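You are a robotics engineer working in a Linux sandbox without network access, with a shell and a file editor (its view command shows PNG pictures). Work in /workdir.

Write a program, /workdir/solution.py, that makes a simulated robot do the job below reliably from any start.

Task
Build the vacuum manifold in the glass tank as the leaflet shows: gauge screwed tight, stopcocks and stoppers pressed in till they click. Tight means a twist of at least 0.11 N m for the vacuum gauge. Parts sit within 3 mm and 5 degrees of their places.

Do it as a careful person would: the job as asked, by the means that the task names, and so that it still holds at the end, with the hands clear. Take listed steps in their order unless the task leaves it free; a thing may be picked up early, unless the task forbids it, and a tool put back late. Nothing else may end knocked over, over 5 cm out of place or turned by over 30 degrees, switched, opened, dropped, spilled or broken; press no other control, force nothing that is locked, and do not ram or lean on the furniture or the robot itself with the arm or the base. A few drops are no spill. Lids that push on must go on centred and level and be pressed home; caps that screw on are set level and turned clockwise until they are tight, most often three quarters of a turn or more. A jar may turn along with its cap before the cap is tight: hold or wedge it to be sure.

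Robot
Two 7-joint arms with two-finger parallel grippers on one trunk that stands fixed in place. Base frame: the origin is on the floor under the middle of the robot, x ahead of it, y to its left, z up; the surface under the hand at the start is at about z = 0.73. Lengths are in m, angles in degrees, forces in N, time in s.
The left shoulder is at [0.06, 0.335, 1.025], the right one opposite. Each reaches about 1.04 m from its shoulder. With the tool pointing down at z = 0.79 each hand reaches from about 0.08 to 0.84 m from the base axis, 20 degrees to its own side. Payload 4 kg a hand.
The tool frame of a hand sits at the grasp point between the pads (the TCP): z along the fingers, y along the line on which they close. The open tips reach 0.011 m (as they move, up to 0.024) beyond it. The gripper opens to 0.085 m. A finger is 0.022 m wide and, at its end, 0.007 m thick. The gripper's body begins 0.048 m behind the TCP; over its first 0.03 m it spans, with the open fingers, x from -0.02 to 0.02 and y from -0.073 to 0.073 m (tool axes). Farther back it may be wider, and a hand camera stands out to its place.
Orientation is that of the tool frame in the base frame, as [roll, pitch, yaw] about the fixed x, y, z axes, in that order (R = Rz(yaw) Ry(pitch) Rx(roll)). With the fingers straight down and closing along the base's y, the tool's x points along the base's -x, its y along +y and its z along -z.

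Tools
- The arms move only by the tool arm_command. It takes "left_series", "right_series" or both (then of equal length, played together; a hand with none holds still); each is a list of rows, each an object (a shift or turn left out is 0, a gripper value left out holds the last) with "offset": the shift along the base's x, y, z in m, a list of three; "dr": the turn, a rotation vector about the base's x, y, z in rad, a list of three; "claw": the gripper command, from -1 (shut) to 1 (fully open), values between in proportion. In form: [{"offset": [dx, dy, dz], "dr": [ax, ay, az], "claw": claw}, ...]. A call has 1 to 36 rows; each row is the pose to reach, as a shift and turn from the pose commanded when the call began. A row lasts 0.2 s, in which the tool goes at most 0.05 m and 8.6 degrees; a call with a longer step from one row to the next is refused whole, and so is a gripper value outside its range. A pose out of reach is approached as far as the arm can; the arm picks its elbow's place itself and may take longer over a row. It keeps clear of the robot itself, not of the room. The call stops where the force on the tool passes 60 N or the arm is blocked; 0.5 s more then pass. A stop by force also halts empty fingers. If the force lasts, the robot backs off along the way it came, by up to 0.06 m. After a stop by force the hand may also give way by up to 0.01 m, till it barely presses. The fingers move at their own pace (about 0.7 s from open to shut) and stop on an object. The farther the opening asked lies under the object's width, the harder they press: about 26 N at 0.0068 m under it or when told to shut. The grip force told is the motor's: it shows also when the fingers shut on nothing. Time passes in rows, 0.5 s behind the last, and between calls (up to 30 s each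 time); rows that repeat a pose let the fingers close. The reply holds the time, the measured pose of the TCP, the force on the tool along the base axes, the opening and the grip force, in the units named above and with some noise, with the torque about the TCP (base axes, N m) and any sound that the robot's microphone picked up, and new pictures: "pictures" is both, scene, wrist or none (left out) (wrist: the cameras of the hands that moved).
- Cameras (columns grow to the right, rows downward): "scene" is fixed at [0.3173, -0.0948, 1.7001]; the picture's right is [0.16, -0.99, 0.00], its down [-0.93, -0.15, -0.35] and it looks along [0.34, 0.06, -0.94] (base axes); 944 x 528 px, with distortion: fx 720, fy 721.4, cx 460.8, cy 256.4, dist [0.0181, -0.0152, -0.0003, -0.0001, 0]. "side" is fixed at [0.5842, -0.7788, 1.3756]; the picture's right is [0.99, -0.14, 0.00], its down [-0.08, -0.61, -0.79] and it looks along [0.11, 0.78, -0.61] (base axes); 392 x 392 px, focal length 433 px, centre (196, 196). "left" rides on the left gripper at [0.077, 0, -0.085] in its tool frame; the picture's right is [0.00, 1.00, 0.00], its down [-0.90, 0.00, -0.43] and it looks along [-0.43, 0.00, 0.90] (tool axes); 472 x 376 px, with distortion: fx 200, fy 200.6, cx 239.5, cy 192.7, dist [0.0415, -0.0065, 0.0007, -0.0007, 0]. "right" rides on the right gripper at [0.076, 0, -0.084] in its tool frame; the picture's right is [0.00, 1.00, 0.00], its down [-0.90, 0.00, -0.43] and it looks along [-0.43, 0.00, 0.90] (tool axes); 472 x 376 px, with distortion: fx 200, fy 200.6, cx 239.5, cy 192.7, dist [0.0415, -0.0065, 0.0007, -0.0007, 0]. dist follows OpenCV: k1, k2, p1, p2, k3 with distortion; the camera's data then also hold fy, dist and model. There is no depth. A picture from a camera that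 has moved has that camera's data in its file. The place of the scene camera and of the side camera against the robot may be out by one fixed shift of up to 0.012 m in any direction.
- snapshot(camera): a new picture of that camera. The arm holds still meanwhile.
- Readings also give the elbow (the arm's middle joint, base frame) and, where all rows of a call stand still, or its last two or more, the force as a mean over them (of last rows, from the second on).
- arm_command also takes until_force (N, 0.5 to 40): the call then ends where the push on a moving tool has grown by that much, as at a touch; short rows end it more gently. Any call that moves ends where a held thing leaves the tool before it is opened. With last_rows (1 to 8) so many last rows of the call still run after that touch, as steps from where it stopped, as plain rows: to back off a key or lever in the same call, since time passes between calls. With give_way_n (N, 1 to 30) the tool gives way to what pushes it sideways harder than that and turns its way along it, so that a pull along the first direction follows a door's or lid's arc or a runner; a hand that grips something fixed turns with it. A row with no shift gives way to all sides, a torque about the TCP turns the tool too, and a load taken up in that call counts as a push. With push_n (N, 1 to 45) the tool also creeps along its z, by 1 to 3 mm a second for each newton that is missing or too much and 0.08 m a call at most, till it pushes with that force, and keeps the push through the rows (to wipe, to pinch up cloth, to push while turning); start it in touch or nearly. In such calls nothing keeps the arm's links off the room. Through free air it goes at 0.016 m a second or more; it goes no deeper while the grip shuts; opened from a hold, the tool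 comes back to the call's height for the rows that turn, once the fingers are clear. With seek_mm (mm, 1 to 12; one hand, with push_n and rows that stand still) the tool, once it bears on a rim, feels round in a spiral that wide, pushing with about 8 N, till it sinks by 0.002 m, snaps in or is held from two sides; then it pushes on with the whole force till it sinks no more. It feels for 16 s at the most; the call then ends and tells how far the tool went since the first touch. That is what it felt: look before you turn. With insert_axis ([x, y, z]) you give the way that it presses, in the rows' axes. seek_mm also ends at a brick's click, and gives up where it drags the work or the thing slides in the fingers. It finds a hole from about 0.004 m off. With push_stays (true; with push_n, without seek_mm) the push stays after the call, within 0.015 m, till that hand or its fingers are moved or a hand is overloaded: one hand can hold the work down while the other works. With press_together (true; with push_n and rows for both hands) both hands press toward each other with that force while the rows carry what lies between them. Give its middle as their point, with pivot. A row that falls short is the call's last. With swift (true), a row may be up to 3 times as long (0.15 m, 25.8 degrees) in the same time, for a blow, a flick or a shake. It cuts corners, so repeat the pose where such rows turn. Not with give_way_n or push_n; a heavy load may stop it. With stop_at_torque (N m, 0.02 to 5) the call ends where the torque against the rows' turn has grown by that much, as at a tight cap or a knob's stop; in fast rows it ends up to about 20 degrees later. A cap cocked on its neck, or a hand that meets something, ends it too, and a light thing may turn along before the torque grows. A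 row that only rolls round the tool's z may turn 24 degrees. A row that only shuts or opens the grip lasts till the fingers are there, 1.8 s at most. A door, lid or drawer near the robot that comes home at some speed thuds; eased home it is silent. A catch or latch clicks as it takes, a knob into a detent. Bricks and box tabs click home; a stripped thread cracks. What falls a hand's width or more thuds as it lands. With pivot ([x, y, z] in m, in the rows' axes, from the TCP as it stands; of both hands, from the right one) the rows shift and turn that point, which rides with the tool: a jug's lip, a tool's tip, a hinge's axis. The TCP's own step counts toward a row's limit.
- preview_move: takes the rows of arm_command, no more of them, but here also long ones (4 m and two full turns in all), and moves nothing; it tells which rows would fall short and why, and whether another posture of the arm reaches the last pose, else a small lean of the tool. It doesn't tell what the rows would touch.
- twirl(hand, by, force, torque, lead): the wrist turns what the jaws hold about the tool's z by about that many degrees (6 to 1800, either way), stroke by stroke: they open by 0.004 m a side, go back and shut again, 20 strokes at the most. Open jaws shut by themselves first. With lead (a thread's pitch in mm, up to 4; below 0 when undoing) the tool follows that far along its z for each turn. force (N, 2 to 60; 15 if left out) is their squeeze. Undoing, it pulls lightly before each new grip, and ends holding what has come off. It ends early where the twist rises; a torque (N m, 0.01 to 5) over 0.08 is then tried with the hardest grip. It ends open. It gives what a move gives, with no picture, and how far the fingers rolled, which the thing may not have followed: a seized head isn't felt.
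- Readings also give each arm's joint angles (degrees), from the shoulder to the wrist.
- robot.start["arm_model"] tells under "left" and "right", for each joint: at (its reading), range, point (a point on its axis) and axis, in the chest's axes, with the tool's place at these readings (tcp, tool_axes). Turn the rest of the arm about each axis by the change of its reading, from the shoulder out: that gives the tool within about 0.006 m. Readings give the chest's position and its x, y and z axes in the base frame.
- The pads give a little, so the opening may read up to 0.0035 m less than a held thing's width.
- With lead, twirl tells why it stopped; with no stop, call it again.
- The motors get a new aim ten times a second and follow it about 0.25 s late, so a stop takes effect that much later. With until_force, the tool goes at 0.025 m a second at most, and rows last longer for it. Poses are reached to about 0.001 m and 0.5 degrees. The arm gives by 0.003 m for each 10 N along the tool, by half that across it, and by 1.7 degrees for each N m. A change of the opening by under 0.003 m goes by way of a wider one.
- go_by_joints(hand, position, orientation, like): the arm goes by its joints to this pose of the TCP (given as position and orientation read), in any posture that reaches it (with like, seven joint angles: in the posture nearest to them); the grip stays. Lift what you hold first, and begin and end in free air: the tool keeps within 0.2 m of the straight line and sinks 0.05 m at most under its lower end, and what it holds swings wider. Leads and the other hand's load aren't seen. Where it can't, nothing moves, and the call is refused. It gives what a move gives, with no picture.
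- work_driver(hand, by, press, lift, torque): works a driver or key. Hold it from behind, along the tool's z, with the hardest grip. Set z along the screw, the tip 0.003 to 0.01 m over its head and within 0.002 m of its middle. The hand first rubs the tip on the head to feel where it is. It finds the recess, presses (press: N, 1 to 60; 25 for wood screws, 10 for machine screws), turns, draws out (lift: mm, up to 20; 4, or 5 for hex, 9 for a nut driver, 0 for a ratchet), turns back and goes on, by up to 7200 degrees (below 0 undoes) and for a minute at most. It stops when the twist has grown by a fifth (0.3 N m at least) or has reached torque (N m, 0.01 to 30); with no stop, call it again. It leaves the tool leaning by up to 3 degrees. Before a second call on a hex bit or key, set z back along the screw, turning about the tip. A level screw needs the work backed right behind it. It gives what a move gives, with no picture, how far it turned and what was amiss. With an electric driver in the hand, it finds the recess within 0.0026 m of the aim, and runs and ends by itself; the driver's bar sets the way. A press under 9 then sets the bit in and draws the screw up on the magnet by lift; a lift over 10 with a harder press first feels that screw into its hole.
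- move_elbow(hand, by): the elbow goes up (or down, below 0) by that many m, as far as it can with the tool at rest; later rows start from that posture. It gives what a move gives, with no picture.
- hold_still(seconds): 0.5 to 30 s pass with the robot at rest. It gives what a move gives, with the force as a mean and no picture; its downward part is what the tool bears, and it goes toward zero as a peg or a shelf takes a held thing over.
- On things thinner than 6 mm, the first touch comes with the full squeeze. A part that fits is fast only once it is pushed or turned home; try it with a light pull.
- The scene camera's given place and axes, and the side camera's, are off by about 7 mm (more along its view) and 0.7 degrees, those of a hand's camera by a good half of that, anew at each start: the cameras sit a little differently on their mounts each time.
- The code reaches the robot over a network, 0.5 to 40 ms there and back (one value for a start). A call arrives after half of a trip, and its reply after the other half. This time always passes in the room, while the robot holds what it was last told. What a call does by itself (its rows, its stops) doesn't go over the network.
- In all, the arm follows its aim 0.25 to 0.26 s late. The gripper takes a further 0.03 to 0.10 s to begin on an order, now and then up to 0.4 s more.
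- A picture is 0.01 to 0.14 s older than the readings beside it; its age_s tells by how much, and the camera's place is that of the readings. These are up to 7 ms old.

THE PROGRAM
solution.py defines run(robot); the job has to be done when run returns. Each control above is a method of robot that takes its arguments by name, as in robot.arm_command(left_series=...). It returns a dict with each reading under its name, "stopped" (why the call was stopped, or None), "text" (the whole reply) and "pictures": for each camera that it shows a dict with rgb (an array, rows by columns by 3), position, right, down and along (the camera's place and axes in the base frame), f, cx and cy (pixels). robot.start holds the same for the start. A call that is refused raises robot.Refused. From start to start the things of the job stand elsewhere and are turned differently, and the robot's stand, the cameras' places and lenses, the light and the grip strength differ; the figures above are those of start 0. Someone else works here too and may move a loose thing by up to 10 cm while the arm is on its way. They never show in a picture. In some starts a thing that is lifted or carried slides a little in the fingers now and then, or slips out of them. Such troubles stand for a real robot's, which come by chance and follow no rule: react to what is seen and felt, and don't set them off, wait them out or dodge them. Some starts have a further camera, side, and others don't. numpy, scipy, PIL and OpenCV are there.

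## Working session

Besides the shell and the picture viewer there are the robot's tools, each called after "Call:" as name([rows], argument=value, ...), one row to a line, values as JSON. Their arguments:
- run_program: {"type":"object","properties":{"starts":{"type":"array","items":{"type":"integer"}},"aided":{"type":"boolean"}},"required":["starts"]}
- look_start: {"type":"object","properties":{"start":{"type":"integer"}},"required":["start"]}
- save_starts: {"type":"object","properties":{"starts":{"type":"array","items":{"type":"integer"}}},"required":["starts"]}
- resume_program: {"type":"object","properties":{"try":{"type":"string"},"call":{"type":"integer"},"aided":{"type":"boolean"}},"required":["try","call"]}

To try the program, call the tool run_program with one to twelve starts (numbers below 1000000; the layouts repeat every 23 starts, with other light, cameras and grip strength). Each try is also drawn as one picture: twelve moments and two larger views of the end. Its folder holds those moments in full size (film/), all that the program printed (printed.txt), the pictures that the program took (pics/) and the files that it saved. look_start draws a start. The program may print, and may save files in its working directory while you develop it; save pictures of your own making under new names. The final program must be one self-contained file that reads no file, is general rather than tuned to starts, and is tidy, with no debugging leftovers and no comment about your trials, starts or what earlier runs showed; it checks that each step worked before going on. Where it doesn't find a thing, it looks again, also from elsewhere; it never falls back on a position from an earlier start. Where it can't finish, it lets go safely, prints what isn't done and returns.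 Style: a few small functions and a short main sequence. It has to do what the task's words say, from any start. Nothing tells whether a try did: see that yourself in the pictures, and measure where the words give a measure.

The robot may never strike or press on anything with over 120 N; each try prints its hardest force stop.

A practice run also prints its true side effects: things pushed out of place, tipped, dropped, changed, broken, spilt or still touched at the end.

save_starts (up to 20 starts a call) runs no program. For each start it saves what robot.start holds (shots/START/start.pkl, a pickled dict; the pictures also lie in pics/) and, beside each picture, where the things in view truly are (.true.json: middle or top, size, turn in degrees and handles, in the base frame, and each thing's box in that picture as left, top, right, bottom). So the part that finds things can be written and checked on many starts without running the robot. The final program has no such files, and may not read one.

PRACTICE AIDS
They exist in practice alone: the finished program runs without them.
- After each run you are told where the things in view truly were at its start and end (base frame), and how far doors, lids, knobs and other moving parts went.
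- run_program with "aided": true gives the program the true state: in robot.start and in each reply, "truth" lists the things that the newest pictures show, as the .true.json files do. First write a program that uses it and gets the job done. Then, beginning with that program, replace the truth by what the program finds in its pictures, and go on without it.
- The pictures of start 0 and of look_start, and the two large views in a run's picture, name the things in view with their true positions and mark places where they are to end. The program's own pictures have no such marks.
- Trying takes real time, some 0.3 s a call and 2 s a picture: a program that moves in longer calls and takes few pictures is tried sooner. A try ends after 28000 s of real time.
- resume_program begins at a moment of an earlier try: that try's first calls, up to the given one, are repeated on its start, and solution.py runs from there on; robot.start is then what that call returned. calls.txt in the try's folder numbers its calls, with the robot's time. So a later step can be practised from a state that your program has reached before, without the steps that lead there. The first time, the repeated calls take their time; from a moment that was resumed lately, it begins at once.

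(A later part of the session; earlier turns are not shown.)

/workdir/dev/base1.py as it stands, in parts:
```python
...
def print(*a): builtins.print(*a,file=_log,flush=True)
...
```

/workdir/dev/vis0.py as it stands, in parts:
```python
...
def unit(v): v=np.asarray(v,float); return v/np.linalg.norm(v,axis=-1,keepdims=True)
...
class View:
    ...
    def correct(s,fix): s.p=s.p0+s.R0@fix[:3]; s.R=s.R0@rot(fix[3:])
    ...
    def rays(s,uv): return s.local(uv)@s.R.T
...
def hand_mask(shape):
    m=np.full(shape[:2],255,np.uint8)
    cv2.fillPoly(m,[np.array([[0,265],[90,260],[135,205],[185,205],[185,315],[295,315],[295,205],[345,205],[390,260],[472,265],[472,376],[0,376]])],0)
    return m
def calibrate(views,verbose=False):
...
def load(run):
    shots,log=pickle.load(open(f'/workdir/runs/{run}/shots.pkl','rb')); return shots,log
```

View /workdir/pics/a.png

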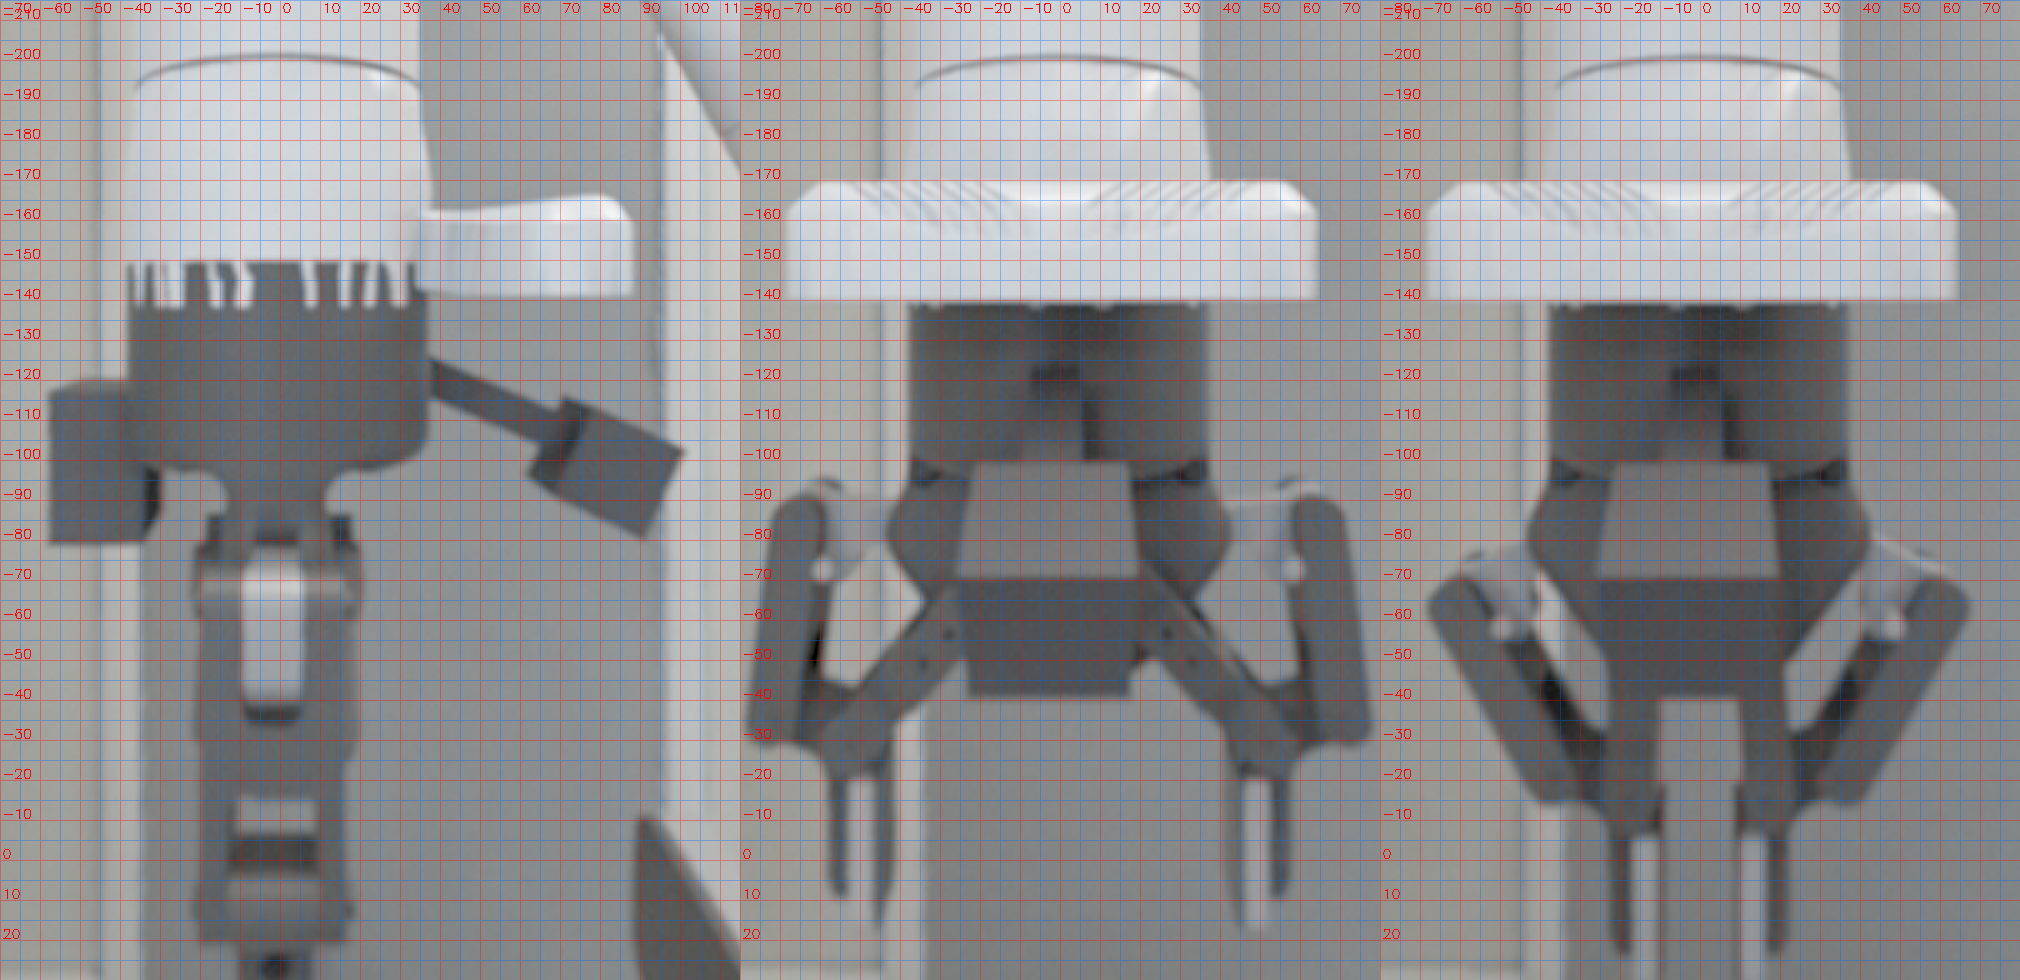

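```bash
cd /workdir/dev; cat > t5.py <<'E'
from vis0 import *
import vis0
for s in (0,3,7,19):
    for r in ('005','006'):
        shots,_=load(f'{r}_start{s}')
        V=[View(p,p['cam']) for p in shots if p['cam']=='left']
        print(r,s,end=' '); calibrate(V,True)
for off in (-1,-0.5,0,0.5):
    vis0.OFF=off; a=[]
    for s in (0,3,4,5,7,14,18,19,22):
        shots,_=load(f'006_start{s}')
        f=calibrate([View(p,p['cam']) for p in shots if p['tag']=='survey']); a+=list(f.values())
    a=np.array(a); print(off,(a[:,:3].mean(0)*1000).round(2),np.degrees(a[:,3:].mean(0)).round(2),(a[:,:3].std(0)*1000).round(2),np.degrees(a[:,3:].std(0)).round(2))
E
python3 t5.py | tr -d '\n' | sed 's/\(00[56] \)/\n\1/g; s/\]\(-\?[01]\)/]\n\1/g'
```

```text
005 0 540 mad 0.091   left [2.47 3.6  2.14] [0.17 0.14 0.47] +- [0.16 0.29 0.44] [0.04 0.02 0.05]
006 0 540 mad 0.091   left [2.47 3.6  2.14] [0.17 0.14 0.47] +- [0.16 0.29 0.44] [0.04 0.02 0.05]
005 3 603 mad 0.104   left [-1.21  0.71  2.47] [ 0.27 -0.2   0.1 ] +- [0.17 0.26 0.27] [0.04 0.03 0.04]
006 3 579 mad 0.095   left [-1.05  0.69  2.87] [ 0.29 -0.23  0.11] +- [0.33 0.47 0.5 ] [0.07 0.05 0.07]
005 7 692 mad 0.078   left [-1.62  6.72  8.23] [ 0.08 -0.01  0.11] +- [0.11 0.29 0.32] [0.05 0.02 0.04]
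006 7 815 mad 0.077   left [-1.69  6.92  8.4 ] [ 0.1  -0.01 -0.02] +- [0.09 0.21 0.29] [0.04 0.01 0.04]
005 19 413 mad 0.082   left [-0.57  0.35  1.36] [ 0.2  -0.51  0.14] +- [0.18 0.27 0.37] [0.04 0.03 0.05]
006 19 463 mad 0.089   left [-0.61  0.27  2.79] [ 0.22 -0.49 -0.08] +- [0.14 0.35 0.44] [0.05 0.02 0.06]
-1 [-0.37  0.25 -0.38] [ 0.13  0.   -0.03] [2.48 2.45 4.58] [0.26 0.19 0.26]
-0.5 [ 0.37  0.84 -0.47] [ 0.1   0.   -0.03] [2.53 2.5  4.55] [0.25 0.18 0.26]
0 [ 1.16  1.55 -0.57] [ 0.08 -0.   -0.03] [2.56 2.55 4.51] [0.26 0.18 0.26]
0.5 [ 1.95  2.21 -0.68] [ 0.06 -0.01 -0.04] [2.66 2.58 4.45] [0.26 0.19 0.26]
```

```bash
cd /workdir/dev; cat > t6.py <<'E'
from vis0 import *
import vis0,sys
def matches(views):
    sift=cv2.SIFT_create(contrastThreshold=0.015,enable_precise_upscale=True); F=[]
    for v in views:
        k,d=sift.detectAndCompute(cv2.cvtColor(v.rgb,cv2.COLOR_RGB2GRAY),hand_mask(v.rgb.shape))
        F.append((np.array([p.pt for p in k]),d,np.array([p.size for p in k])))
    I=[];J=[];A=[];B=[];W=[]
    for i,a in enumerate(views):
        for j,b in enumerate(views[:i]):
            if np.linalg.norm(a.p-b.p)<0.02: continue
            m=[(x.queryIdx,x.trainIdx) for x,y in cv2.BFMatcher().knnMatch(F[i][1],F[j][1],k=2) if x.distance<0.75*y.distance]
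            if not m: continue
            q,t=np.array(m).T
            I+=[i]*len(q);J+=[j]*len(q);A.append(F[i][0][q]);B.append(F[j][0][t]); W.append(np.hypot(np.hypot(1,F[i][2][q]/4),np.hypot(1,F[j][2][t]/4))/200)
    return np.array(I),np.array(J),np.vstack(A),np.vstack(B),np.concatenate(W)
for run in ['006_start%d'%s for s in (0,3,4,5,7,14,18,19,22)]+['007_start6']:
    shots,_=load(run); V=[View(p,p['cam']) for p in shots if p['tag']=='survey']
    I,J,A,B,W=matches(V); K0=[v.K.copy() for v in V]
    def miss(x):
        a=np.zeros((len(I),3));b=a.copy()
        for i,v in enumerate(V):
            c=int(v.cam=='right'); v.correct(x[c*6:c*6+6]); v.K=K0[i].copy(); v.K[0,2]+=x[12]; v.K[1,2]+=x[13]; v.K[0,0]*=1+x[14]; v.K[1,1]*=1+x[14]
            if c: v.p=v.p+x[15:18]
            if (I==i).any(): a[I==i]=v.rays(A[I==i])
            if (J==i).any(): b[J==i]=v.rays(B[J==i])
        p=np.array([v.p for v in V]); t=unit(p[J]-p[I]); na,nb=np.cross(t,a),np.cross(t,b)
        return np.sum(na*b,1)/np.sqrt(np.sum(na**2+nb**2,1)/2)/W
    sig=np.r_[np.tile([0.006]*3+[0.01]*3,2),1,1,0.01,[0.003]*3]; x=sig*0
    for gate in (15,3,0.8):
        k=np.abs(miss(x))<gate; I,J,A,B,W=I[k],J[k],A[k],B[k],W[k]
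        r=least_squares(lambda x:np.r_[miss(x),0.2*x/sig],x,loss='cauchy',f_scale=gate/4,x_scale=sig); x=r.x
    print(run,len(I),np.median(np.abs(miss(x))).round(3),'off',x[12:14].round(2),'f',x[14].round(4),'arm',(x[15:]*1000).round(2))
E
python3 t6.py
```

```text
006_start0 1967 0.084 off [-0.16  0.22] f 0.001 arm [ 0.24 -0.02 -0.81]
006_start3 1881 0.094 off [-0.24  0.04] f 0.0076 arm [ 0.51 -0.29 -0.76]
006_start4 1961 0.089 off [-1.37  0.32] f 0.0041 arm [-0.74 -2.61  2.79]
006_start5 2452 0.087 off [-0.53 -0.02] f 0.0021 arm [-0.11 -2.39  1.58]
006_start7 2374 0.088 off [-0.37 -0.51] f -0.0038 arm [-0.43  0.34  0.84]
006_start14 1406 0.098 off [-0.89  0.32] f 0.0049 arm [-0.19  0.35  1.3 ]
006_start18 2626 0.101 off [-0.76  0.94] f 0.0133 arm [-0.27  0.25 -0.02]
006_start19 1805 0.089 off [-0.42 -0.19] f 0.0033 arm [-0.14  0.26 -0.06]
006_start22 2246 0.09 off [-0.21 -0.13] f 0.0047 arm [ 0.09 -0.24 -0.52]
007_start6 1975 0.099 off [-0.32  0.71] f 0.0038 arm [ 0.62  0.21 -0.99]
```

```bash
cd /workdir; ls; ls dev runs; cat dev/base1.py; cat dev/vis0.py
```

```text
dev
pics
runs
shots
solution.py
start0
dev:
base0.py
base1.py
e1.py
e2.py
e3.py
e4.py
fix6.pkl
mosaic.py
t1.py
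t2.py
t3.py
t4.py
t5.py
t6.py
vis0.py

runs:
003_start6
004_start6
005_start0
005_start19
005_start3
005_start7
006_start0
006_start14
006_start18
006_start19
006_start22
006_start3
006_start4
006_start5
006_start7
007_start6
import numpy as np, cv2, time, pickle
from scipy.spatial.transform import Rotation as Rot
import builtins
_log=open('log.txt','w')
def print(*a): builtins.print(*a,file=_log,flush=True)
def unit(v): v=np.asarray(v,float); return v/np.linalg.norm(v)
def rot(v): return Rot.from_rotvec(v).as_matrix()
UP=np.array([0,0,1.]); DOWN=np.diag([-1.,1,-1])
def orient(spin,lean=(0,0)):
    """lean: degrees toward base x,y that the fingers point"""
    return rot(np.radians([lean[1],-lean[0],0]))@rot(UP*np.radians(spin))@DOWN
def split(R,lo):
    z=R[:,2]; h=np.hypot(z[0],z[1]); lean=z[:2]/max(h,1e-9)*np.degrees(np.arctan2(h,-z[2]))
    M=orient(0,lean).T@R
    return (np.degrees(-np.arctan2(M[1,0],M[0,0]))-lo)%360+lo,lean
LO={'left':-60,'right':-300}
class Bot:
    def __init__(s,robot):
        s.r=robot; s.last=dict(robot.start); s.shots=[]; s.log=[]
    def pose(s,h):
        return np.array(s.last[h+'_position']),Rot.from_euler('xyz',s.last[h+'_orientation'],degrees=True).as_matrix()
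    def upd(s,r):
        s.last.update(r); s.log.append({k:v for k,v in r.items() if k not in('pictures','truth')}); return r
    def move(s,h,p,R=None,claw=None,step=0.04,rstep=8,hold=0,quiet=True,**kw):
        p0,R0=s.pose(h); p=np.asarray(p,float); R=R0 if R is None else R
        (s0,l0),(s1,l1)=split(R0,LO[h]),split(R,LO[h])
        n=max(1,int(np.ceil(max(np.linalg.norm(p-p0)/step,(abs(s1-s0)+np.linalg.norm(l1-l0))/rstep))))
        if n+hold>36:
            s.move(h,(p0+p)/2,orient((s0+s1)/2,(l0+l1)/2),claw,step,rstep); return s.move(h,p,R,claw,step,rstep,hold,**kw)
        rows=[]
        for i in range(1,n+1+hold):
            t=min(1,i/n)
            rows.append({'offset':list((p-p0)*t),'dr':list(Rot.from_matrix(orient(s0+(s1-s0)*t,l0+(l1-l0)*t)@R0.T).as_rotvec())})
        if claw is not None: rows[0]['claw']=claw
        r=s.upd(s.r.arm_command(**{h+'_series':rows},**kw))
        pm,Rm=s.pose(h); e=(pm-p)*1000; er=np.degrees(Rot.from_matrix(Rm@R.T).as_rotvec())
        ex=[l for l in r['text'].split('\n') if not any(l.startswith(k) for k in('left_','right_','time_s','chest','left joints','right joints'))]
        s.log[-1].update(h=h,target=p,R=R)
        if not quiet or ex or r['stopped']: print(h,'n',n,'e',e.round(1),er.round(1),'q',r[h+'_joint angles'],'el',r[h+'_elbow'][2],'F',r[h+'_ft_force'],r['stopped'] or '',*ex)
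        return r
    def snap(s,c,tag=''):
        r=s.upd(s.r.snapshot(camera=c)); pic=r['pictures'][c]
        s.shots.append(dict(pic,tag=tag,cam=c,state={k:v for k,v in s.last.items() if k not in('pictures','text','arm_model')}))
        return pic
    def save(s): pickle.dump((s.shots,s.log),open('shots.pkl','wb'))
CAMP=np.array([0.077,0,-0.085]); CAMR=np.array([[0,1,0],[-0.9026,0,-0.4306],[-0.4306,0,0.9026]]).T
import numpy as np, cv2, pickle, time
from scipy.spatial.transform import Rotation as Rot
from scipy.optimize import least_squares
def unit(v): v=np.asarray(v,float); return v/np.linalg.norm(v,axis=-1,keepdims=True)
def rot(v): return Rot.from_rotvec(v).as_matrix()
class View:
    def __init__(s,pic,cam,fix=np.zeros(6)):
        s.cam=cam; s.rgb=pic['rgb']; s.pic=pic
        s.K=np.array([[pic['f'],0,pic['cx']],[0,pic.get('fy',pic['f']),pic['cy']],[0,0,1]]); s.dist=np.array(pic.get('dist',np.zeros(5)),float)
        s.R0=Rot.from_matrix(np.column_stack([pic['right'],pic['down'],pic['along']])).as_matrix(); s.p0=np.array(pic['position'])
        s.correct(fix)
    def correct(s,fix): s.p=s.p0+s.R0@fix[:3]; s.R=s.R0@rot(fix[3:])
    def project(s,P):
        c=(np.asarray(P)-s.p)@s.R; z=np.maximum(c[...,2],1e-3); x,y=c[...,0]/z,c[...,1]/z
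        k1,k2,p1,p2,_=s.dist; r2=np.minimum(x*x+y*y,4); g=1+k1*r2+k2*r2*r2
        return np.stack([s.K[0,0]*(x*g+2*p1*x*y+p2*(r2+2*x*x))+s.K[0,2]+OFF,s.K[1,1]*(y*g+p1*(r2+2*y*y)+2*p2*x*y)+s.K[1,2]+OFF],-1)
    def local(s,uv):
        uv=np.asarray(uv,float)
        n=cv2.undistortPointsIter((uv-OFF).reshape(-1,1,2),s.K,s.dist,None,None,(3,20,1e-9)).reshape(uv.shape)
        return unit(np.concatenate([n,np.ones(n.shape[:-1]+(1,))],-1))
    def rays(s,uv): return s.local(uv)@s.R.T
    def at(s,uv,z):
        d=s.rays(uv); return s.p+d*((z-s.p[2])/d[...,2:])
OFF=0.0
def hand_mask(shape):
    m=np.full(shape[:2],255,np.uint8)
    cv2.fillPoly(m,[np.array([[0,265],[90,260],[135,205],[185,205],[185,315],[295,315],[295,205],[345,205],[390,260],[472,265],[472,376],[0,376]])],0)
    return m
def calibrate(views,verbose=False):
    sift=cv2.SIFT_create(contrastThreshold=0.015,enable_precise_upscale=True); F=[]
    for v in views:
        k,d=sift.detectAndCompute(cv2.cvtColor(v.rgb,cv2.COLOR_RGB2GRAY),None if v.cam in('scene','side') else hand_mask(v.rgb.shape))
        F.append((v.local([p.pt for p in k]),d,np.array([p.size for p in k])))
    cams=sorted({v.cam for v in views}); I=[];J=[];A=[];B=[];W=[]
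    for i,a in enumerate(views):
        for j,b in enumerate(views[:i]):
            if np.linalg.norm(a.p-b.p)<0.02: continue
            m=[(x.queryIdx,x.trainIdx) for x,y in cv2.BFMatcher().knnMatch(F[i][1],F[j][1],k=2) if x.distance<0.75*y.distance]
            if not m: continue
            q,t=np.array(m).T
            I+=[i]*len(q);J+=[j]*len(q);A.append(F[i][0][q]);B.append(F[j][0][t]); W.append(np.hypot(np.hypot(1,F[i][2][q]/4)/a.K[0,0],np.hypot(1,F[j][2][t]/4)/b.K[0,0]))
    I,J,A,B,W=np.array(I),np.array(J),np.vstack(A),np.vstack(B),np.concatenate(W)
    def miss(x):
        for v in views: v.correct(x.reshape(-1,6)[cams.index(v.cam)])
        R=np.array([v.R for v in views]); p=np.array([v.p for v in views])
        a=np.einsum('nij,nj->ni',R[I],A); b=np.einsum('nij,nj->ni',R[J],B); t=unit(p[J]-p[I])
        na,nb=np.cross(t,a),np.cross(t,b)
        return np.sum(na*b,1)/np.sqrt(np.sum(na**2+nb**2,1)/2)/W
    x=np.zeros(6*len(cams)); sig=np.tile([0.006]*3+[0.01]*3,len(cams))
    for gate in (15,3,0.8):
        k=np.abs(miss(x))<gate; I,J,A,B,W=I[k],J[k],A[k],B[k],W[k]
        r=least_squares(lambda x:np.r_[miss(x),0.2*x/sig],x,loss='cauchy',f_scale=gate/4,x_scale=sig); x=r.x
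    e=miss(x)
    if verbose:
        cov=np.linalg.inv(r.jac.T@r.jac)*np.mean(e**2)
        print(len(e),'mad',np.median(np.abs(e)).round(3))
        for c,f,s in zip(cams,x.reshape(-1,6),np.sqrt(np.diag(cov)).reshape(-1,6)): print('  ',c,(f[:3]*1000).round(2),np.degrees(f[3:]).round(2),'+-',(s[:3]*1000).round(2),np.degrees(s[3:]).round(2))
    return dict(zip(cams,x.reshape(-1,6)))
def load(run):
    shots,log=pickle.load(open(f'/workdir/runs/{run}/shots.pkl','rb')); return shots,log
```

```bash
cd /workdir; cat dev/e4.py; cat dev/mosaic.py; cat dev/t2.py; cat shots/0/pics/000_scene.true.json | head -c 3000
```

```text
def survey(b,T):
    for h,s in(('left',1),('right',-1)):
        b.move(h,PARK[h],orient(0))
    b.snap('scene','clear')
    for h,s in(('left',1),('right',-1)):
        for spin,lean,off in ((0,(0,0),(-0.10,0.16,0.93)),(0,(20,0),(-0.06,0.02,0.93)),(90,(25,-15),(-0.08,0.08,0.94)),(180,(40,0),(-0.06,0.15,0.93)),(180,(15,0),(-0.08,0.05,0.92)),(270,(25,15),(-0.08,0.10,0.94))):
            p=[T[0]+off[0],T[1]*0.7+s*off[1],off[2]]
            b.move(h,p,orient(s*spin,(lean[0],s*lean[1])),hold=1)
            b.snap(h,'survey')
        b.move(h,PARK[h],orient(0),quiet=False)
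        t=b.last['time_s']
        r=b.upd(b.r.go_by_joints(hand=h,position=PARK[h],orientation=[180,0,180],like=b.r.start[h+'_joint angles'])); print('gbj',r['time_s']-t,r[h+'_joint angles'],r['text'][-300:])
PARK={'left':[0.38,0.52,1.0],'right':[0.38,-0.52,1.0]}
def claw(w): return w/0.0425-1
def run(robot):
    b=Bot(robot); t0=time.time()
    tr=robot.start['truth']
    def th(n,i=0): return [t for t in tr if t['name']==n][i]
    survey(b,th('manifold tank')['centre'])
    def grab(h,p,R,w):
        p=np.array(p); b.move(h,[p[0],p[1],0.93],R,claw=claw(w),hold=2); b.move(h,p-R[:,2]*0.05,R,hold=1); b.snap(h,'pre'); b.move(h,p,R,hold=1,step=0.02); b.move(h,p,R,hold=1,quiet=False); b.snap(h,'at')
        b.move(h,p,R,claw=-1,hold=2); print('width',b.last[h+'_grip_width'],b.last[h+'_grasp_force'],b.last[h+'_position'],b.last[h+'_ft_force']); b.snap(h,'shut'); b.move(h,[p[0],p[1],0.95],hold=1); b.snap(h,'held')
    def show(h,dz,dist,spins=(0,90)):
        s=1 if h=='left' else -1; o='right' if h=='left' else 'left'
        P=np.array([0.48,0.10*s,1.0])
        b.move(h,P,orient(spins[0]*s),hold=1)
        R=orient(-90*s,(0,s*88)); p=P+[0,-s*dist,dz]-R@CAMP
        b.move(o,p+[0,-s*0.15,0],R); b.move(o,p,R,hold=2,quiet=False); b.snap(o,'show')
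        for sp in spins[1:]:
            b.move(o,p+[0,-s*0.1,0],R); b.move(h,P,orient(sp*s),hold=3); print('weight',b.last.get(h+'_mean force')); b.move(o,p,R,hold=2); b.snap(o,'show')
        b.move(o,p+[0,-s*0.2,0.03],R)
    def drop(h,p,R,w):
        p=np.array(p); b.move(h,[p[0],p[1],0.93],R); b.move(h,p+[0,0,0.01],R,step=0.02,hold=1); b.move(h,p,R,step=0.003,hold=1); b.move(h,p,R,claw=claw(w),hold=2); b.snap(h,'released'); b.move(h,p+[0,0,0.03],R,step=0.01); b.move(h,[p[0],p[1],1.0])
    for h,name,i,ztip,R,w,dz,dist in(('right','cartridge stopper',0,0.741,orient(0),0.04,-0.025,0.075),('right','stopcock',0,0.755,orient(-8),0.04,-0.03,0.075),('right','vacuum gauge',0,0.758,orient(-180,(15,0)),0.06,-0.03,0.08),('left','green cartridge',0,0.785,orient(0),0.04,-0.05,0.09)):
        c=th(name,i)['centre']; p=np.array([c[0],c[1],ztip])-R[:,2]*0.0244
        grab(h,p,R,w); show(h,dz,dist); o='right' if h=='left' else 'left'
        if name=='vacuum gauge': b.move(o,PARK[o],orient(0))
        drop(h,p,R,w); b.move(h,PARK[h],orient(0))
    b.save(); print('real',time.time()-t0)
import sys,cv2,numpy as np,glob
def mosaic(files,out,cols=3,scale=1.5,label=True):
    ims=[cv2.imread(f) if isinstance(f,str) else f for f in files]
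    h=max(i.shape[0] for i in ims); w=max(i.shape[1] for i in ims); o=[]
    for f,i in zip(files,ims):
        c=np.zeros((h,w,3),np.uint8); c[:i.shape[0],:i.shape[1]]=i
        c=cv2.resize(c,None,fx=scale,fy=scale,interpolation=cv2.INTER_CUBIC)
        if label and isinstance(f,str): cv2.putText(c,f.split('/')[-1][:-4],(4,14),0,0.5,(0,0,255),1)
        o.append(c)
    while len(o)%cols: o.append(o[0]*0)
    cv2.imwrite(out,np.vstack([np.hstack(o[i:i+cols]) for i in range(0,len(o),cols)]))
if __name__=='__main__':
    mosaic(sys.argv[3:],'/workdir/pics/a.png',int(sys.argv[1]),float(sys.argv[2]))
from vis0 import *
from mosaic import mosaic
shots,log=load('007_start6')
V=[View(p,p['cam']) for p in shots if p['tag']=='survey']
fix=calibrate(V,True); pickle.dump(fix,open('fix6.pkl','wb'))
def tool(p,h): return np.array(p['state'][h+'_position']),Rot.from_euler('xyz',p['state'][h+'_orientation'],degrees=True).as_matrix()
def rect(v,o,ex,ey,x0,x1,y0,y1,s=8,gamma=0.6):
    X,Y=np.meshgrid(np.arange(x0*s,x1*s)/s,np.arange(y0*s,y1*s)/s)
    P=o+(X[...,None]*ex+Y[...,None]*ey)/1000; uv=v.project(P).astype(np.float32)
    im=cv2.remap(v.rgb[...,::-1].copy(),uv[...,0],uv[...,1],cv2.INTER_CUBIC); im=(255*(im/255.)**gamma).astype(np.uint8); g=im.copy()
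    for x in range(x0,x1):
        if x%5==0: cv2.line(g,((x-x0)*s,0),((x-x0)*s,9999),(0,0,255) if x%10==0 else (255,100,0),1)
    for y in range(y0,y1):
        if y%5==0: cv2.line(g,(0,(y-y0)*s),(9999,(y-y0)*s),(0,0,255) if y%10==0 else (255,100,0),1)
    im=cv2.addWeighted(im,0.65,g,0.35,0)
    for x in range(x0,x1):
        if x%10==0: cv2.putText(im,str(x),((x-x0)*s+2,12),0,0.45,(0,0,255),1)
    for y in range(y0,y1):
        if y%10==0: cv2.putText(im,str(y),(2,(y-y0)*s-2),0,0.45,(0,0,255),1)
    return im
if __name__=='__main__':
    ims=[]
    S=[p for p in shots if p['tag']=='show']
    for i in (1,3,4,7):
        p=S[i]; v=View(p,p['cam'],fix[p['cam']]); o,R=tool(p,'left' if p['cam']=='right' else 'right')
        ex=unit(np.cross(R[:,2],o-v.p))
        ims.append(rect(v,o,ex,R[:,2],-24,24,*((0,60) if i<7 else (25,85)),s=10))
    cv2.imwrite('../pics/a.png',np.hstack(ims))
{"time_s": 0.0, "things": [{"name": "manifold tank", "centre": [0.643, -0.024, 0.778], "size": [0.22, 0.096, 0.096], "yaw": -98.0, "tilt": 0, "foot_top_z": [0.73, 0.826], "box": [372, 217, 538, 333]}, {"name": "collecting rack", "centre": [0.502, 0.2, 0.77], "size": [0.173, 0.043, 0.081], "yaw": -99.0, "tilt": 0, "foot_top_z": [0.73, 0.811], "box": [215, 331, 343, 384]}, {"name": "tank gasket", "centre": [0.523, -0.017, 0.735], "size": [0.19, 0.06, 0.011], "yaw": -91.0, "tilt": 0, "foot_top_z": [0.73, 0.741], "box": [363, 326, 508, 393]}, {"name": "manifold cover", "centre": [0.526, -0.246, 0.739], "size": [0.19, 0.06, 0.018], "yaw": -91.0, "tilt": 0, "foot_top_z": [0.73, 0.748], "box": [530, 348, 676, 420]}, {"name": "collecting tube", "centre": [0.641, 0.254, 0.771], "size": [0.016, 0.016, 0.075], "yaw": -90.0, "tilt": 0, "foot_top_z": [0.734, 0.809], "box": [247, 226, 269, 251]}, {"name":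 "orange cartridge", "centre": [0.572, 0.192, 0.765], "size": [0.02, 0.02, 0.07], "yaw": -163.0, "tilt": 0, "foot_top_z": [0.73, 0.8], "box": [279, 281, 302, 306]}, {"name": "collecting tube", "centre": [0.641, 0.218, 0.771], "size": [0.016, 0.016, 0.075], "yaw": -90.0, "tilt": 0, "foot_top_z": [0.734, 0.809], "box": [273, 230, 294, 255]}, {"name": "green cartridge", "centre": [0.799, 0.278, 0.765], "size": [0.02, 0.02, 0.07], "yaw": 44.0, "tilt": 0, "foot_top_z": [0.73, 0.8], "box": [261, 125, 283, 155]}, {"name": "collecting tube", "centre": [0.64, 0.182, 0.771], "size": [0.016, 0.016, 0.075], "yaw": -90.0, "tilt": 0, "foot_top_z": [0.734, 0.809], "box": [299, 234, 318, 259]}, {"name": "purple cartridge", "centre": [0.743, -0.041, 0.765], "size": [0.02, 0.02, 0.07], "yaw": -9.0, "tilt": 0, "foot_top_z": [0.73, 0.8], "box": [472, 192, 486, 221]}, {"name": "collecting tube", "centre": [0.64, 0.146, 0.771], "size": [0.016, 0.016, 0.075], "yaw": -90.0, "tilt": 0, "foot_top_z": [0.734, 0.809], "box": [324, 238, 343, 262]}, {"name": "yellow cartridge", "centre": [0.746, 0.095, 0.765], "size": [0.02, 0.02, 0.07], "yaw": 1.0, "tilt": 0, "foot_top_z": [0.73, 0.8], "box": [378, 176, 393, 205]}, {"name": "vacuum gauge", "centre": [0.71, -0.398, 0.75], "size": [0.038, 0.038, 0.04], "yaw": 113.0, "tilt": 180, "foot_top_z": [0.73, 0.77], "box": [706, 260, 737, 288]}, {"name": "stopcock", "centre": [0.467, -0.216, 0.746], "size": [0.015, 0.02, 0.033], "yaw": 11.0, "tilt": 0, "foot_top_z": [0.73, 0.763], "box": [569, 416, 586, 430]}, {"name": "cartridge stopper", "centre": [0.466, -0.136, 0.739], "size": [0.018, 0.018, 0.019], "yaw": 100.0, "tilt": 0, "foot_top_z": [0.73, 0.749], "box": [509, 406, 524, 421]}, {"name": "stopcock", "centre": [0.739, -0.089, 0.746], "size": [0.015, 0.02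, 0.033], "yaw": 108.0, "tilt": 0, "foot_top_z": [0.73, 0.763], "box": [505, 214, 516, 230]}]}
```

View /workdir/start0/pics/000_scene.png

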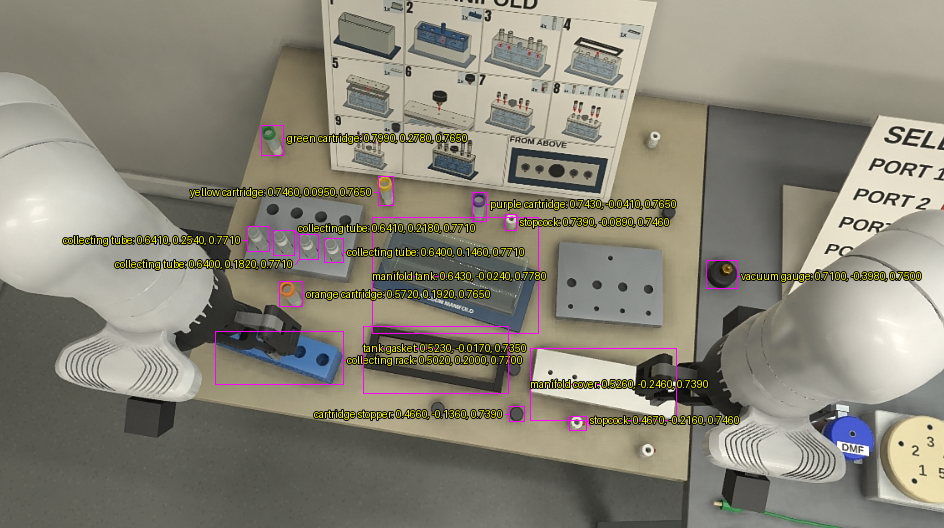

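```bash
cd /workdir; ls runs/006_start0 runs/006_start0/pics; ls pics; python3 dev/mosaic.py 3 1.2 runs/006_start0/pics/*left*.png; python3 -c "
import cv2; print(cv2.imread('/workdir/pics/a.png').shape)"
```

```text
runs/006_start0:
calls.txt
film
film.png
log.txt
pics
printed.txt
shots.pkl
solution.py

runs/006_start0/pics:
000_left.json
000_left.png
000_right.json
000_right.png
000_scene.json
000_scene.png
000_side.json
000_side.png
004_scene.json
004_scene.png
005_side.json
005_side.png
007_left.json
007_left.png
010_left.json
010_left.png
012_left.json
012_left.png
016_left.json
016_left.png
019_left.json
019_left.png
022_left.json
022_left.png
026_right.json
026_right.png
029_right.json
029_right.png
031_right.json
031_right.png
035_right.json
035_right.png
038_right.json
038_right.png
041_right.json
041_right.png
044_scene.json
044_scene.png
a.png
b.png
m0.png
m1.png
m2.png
m3.png
(1353, 1698, 3)
```

```bash
cd /workdir; python3 dev/mosaic.py 3 1.1 runs/006_start0/pics/0{07,10,16,26,29,35}_*.png
```

```text
(no output)
```

View /workdir/pics/a.png

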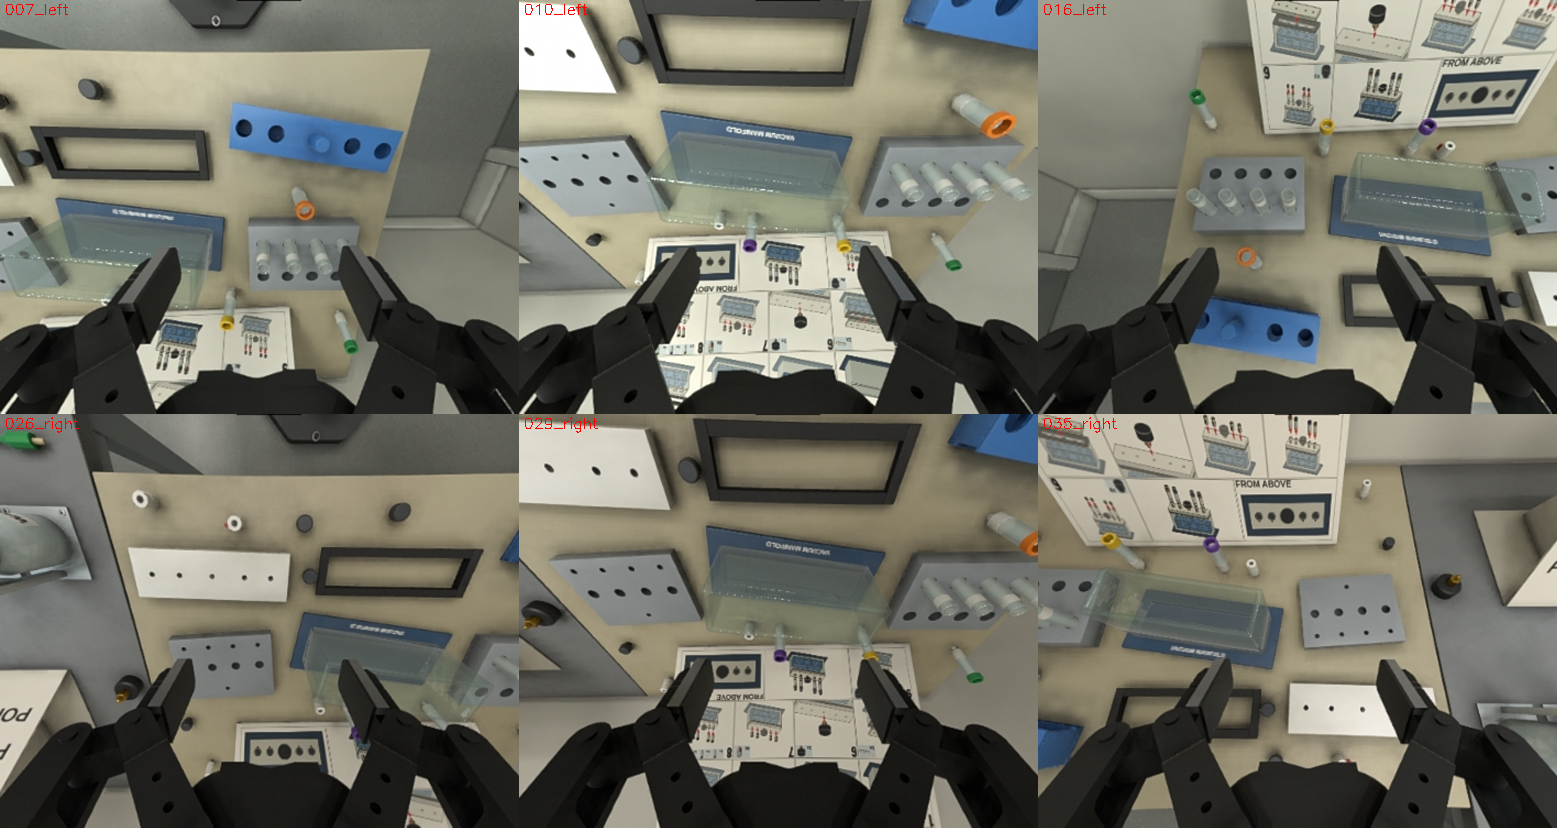

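```bash
cd /workdir; cat > dev/tr.py <<'E'
import sys,json,glob
for n in sys.argv[1:]:
    seen=[]
    for f in sorted(glob.glob(f'/workdir/shots/{n}/pics/*.true.json')):
        for t in json.load(open(f))['things']:
            k=(t['name'],tuple(t['centre']))
            if k not in seen: seen.append(k); print(n,t['name'][-9:],t['centre'],t['yaw'],t['tilt'])
E
python3 dev/tr.py 6 1 2; python3 dev/mosaic.py 2 0.8 shots/{6,1,2,8}/pics/000_scene.png
```

```text
6 fold tank [0.655, 0.027, 0.778] -90.0 0
6 ting rack [0.513, 0.238, 0.77] 176.0 0
6 nk gasket [0.482, 0.08, 0.735] -108.0 0
6 old cover [0.473, -0.267, 0.739] 104.0 0
6 ting tube [0.654, 0.312, 0.771] -92.0 0
6 cartridge [0.766, 0.202, 0.765] -5.0 0
6 ting tube [0.653, 0.276, 0.771] -92.0 0
6 cartridge [0.549, 0.333, 0.765] -126.0 0
6 ting tube [0.652, 0.24, 0.771] -92.0 0
6 cartridge [0.761, 0.126, 0.765] -153.0 0
6 ting tube [0.65, 0.204, 0.771] -92.0 0
6 cartridge [0.754, -0.038, 0.765] -92.0 0
6 uum gauge [0.75, -0.138, 0.75] 75.0 0
6 stopcock [0.572, -0.059, 0.746] -8.0 0
6 e stopper [0.487, -0.132, 0.739] 58.0 0
6 stopcock [0.647, -0.285, 0.746] -26.0 0
1 fold tank [0.686, 0.151, 0.778] -92.0 0
1 ting rack [0.574, 0.334, 0.77] -95.0 0
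1 nk gasket [0.569, 0.095, 0.735] -90.0 0
1 old cover [0.545, -0.13, 0.739] -81.0 0
1 ting tube [0.726, 0.409, 0.771] -86.0 0
1 cartridge [0.488, 0.406, 0.765] 49.0 0
1 ting tube [0.728, 0.373, 0.771] -86.0 0
1 cartridge [0.661, 0.404, 0.765] -149.0 0
1 ting tube [0.731, 0.337, 0.771] -86.0 0
1 cartridge [0.502, 0.256, 0.765] -135.0 0
1 ting tube [0.733, 0.301, 0.771] -86.0 0
1 cartridge [0.507, 0.354, 0.765] -130.0 0
1 uum gauge [0.871, -0.145, 0.75] 31.0 0
1 stopcock [0.803, 0.15, 0.746] -99.0 0
1 e stopper [0.562, 0.079, 0.739] 23.0 0
1 stopcock [0.665, -0.002, 0.746] -18.0 0
2 fold tank [0.654, 0.044, 0.778] -86.0 0
2 ting rack [0.489, 0.234, 0.77] -90.0 0
2 nk gasket [0.534, 0.022, 0.735] -99.0 0
2 old cover [0.52, -0.195, 0.739] -90.0 0
2 ting tube [0.645, 0.301, 0.771] -87.0 0
2 cartridge [0.859, 0.316, 0.765] 148.0 0
2 ting tube [0.647, 0.265, 0.771] -87.0 0
2 cartridge [0.794, 0.318, 0.765] 107.0 0
2 ting tube [0.649, 0.23, 0.771] -87.0 0
2 cartridge [0.553, 0.25, 0.765] 173.0 0
2 ting tube [0.65, 0.194, 0.771] -87.0 0
2 cartridge [0.588, 0.303, 0.765] -115.0 0
2 uum gauge [0.604, -0.313, 0.75] -97.0 0
2 stopcock [0.765, -0.311, 0.746] 65.0 0
2 e stopper [0.549, 0.159, 0.739] -149.0 0
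2 stopcock [0.817, -0.212, 0.746] 176.0 0
```

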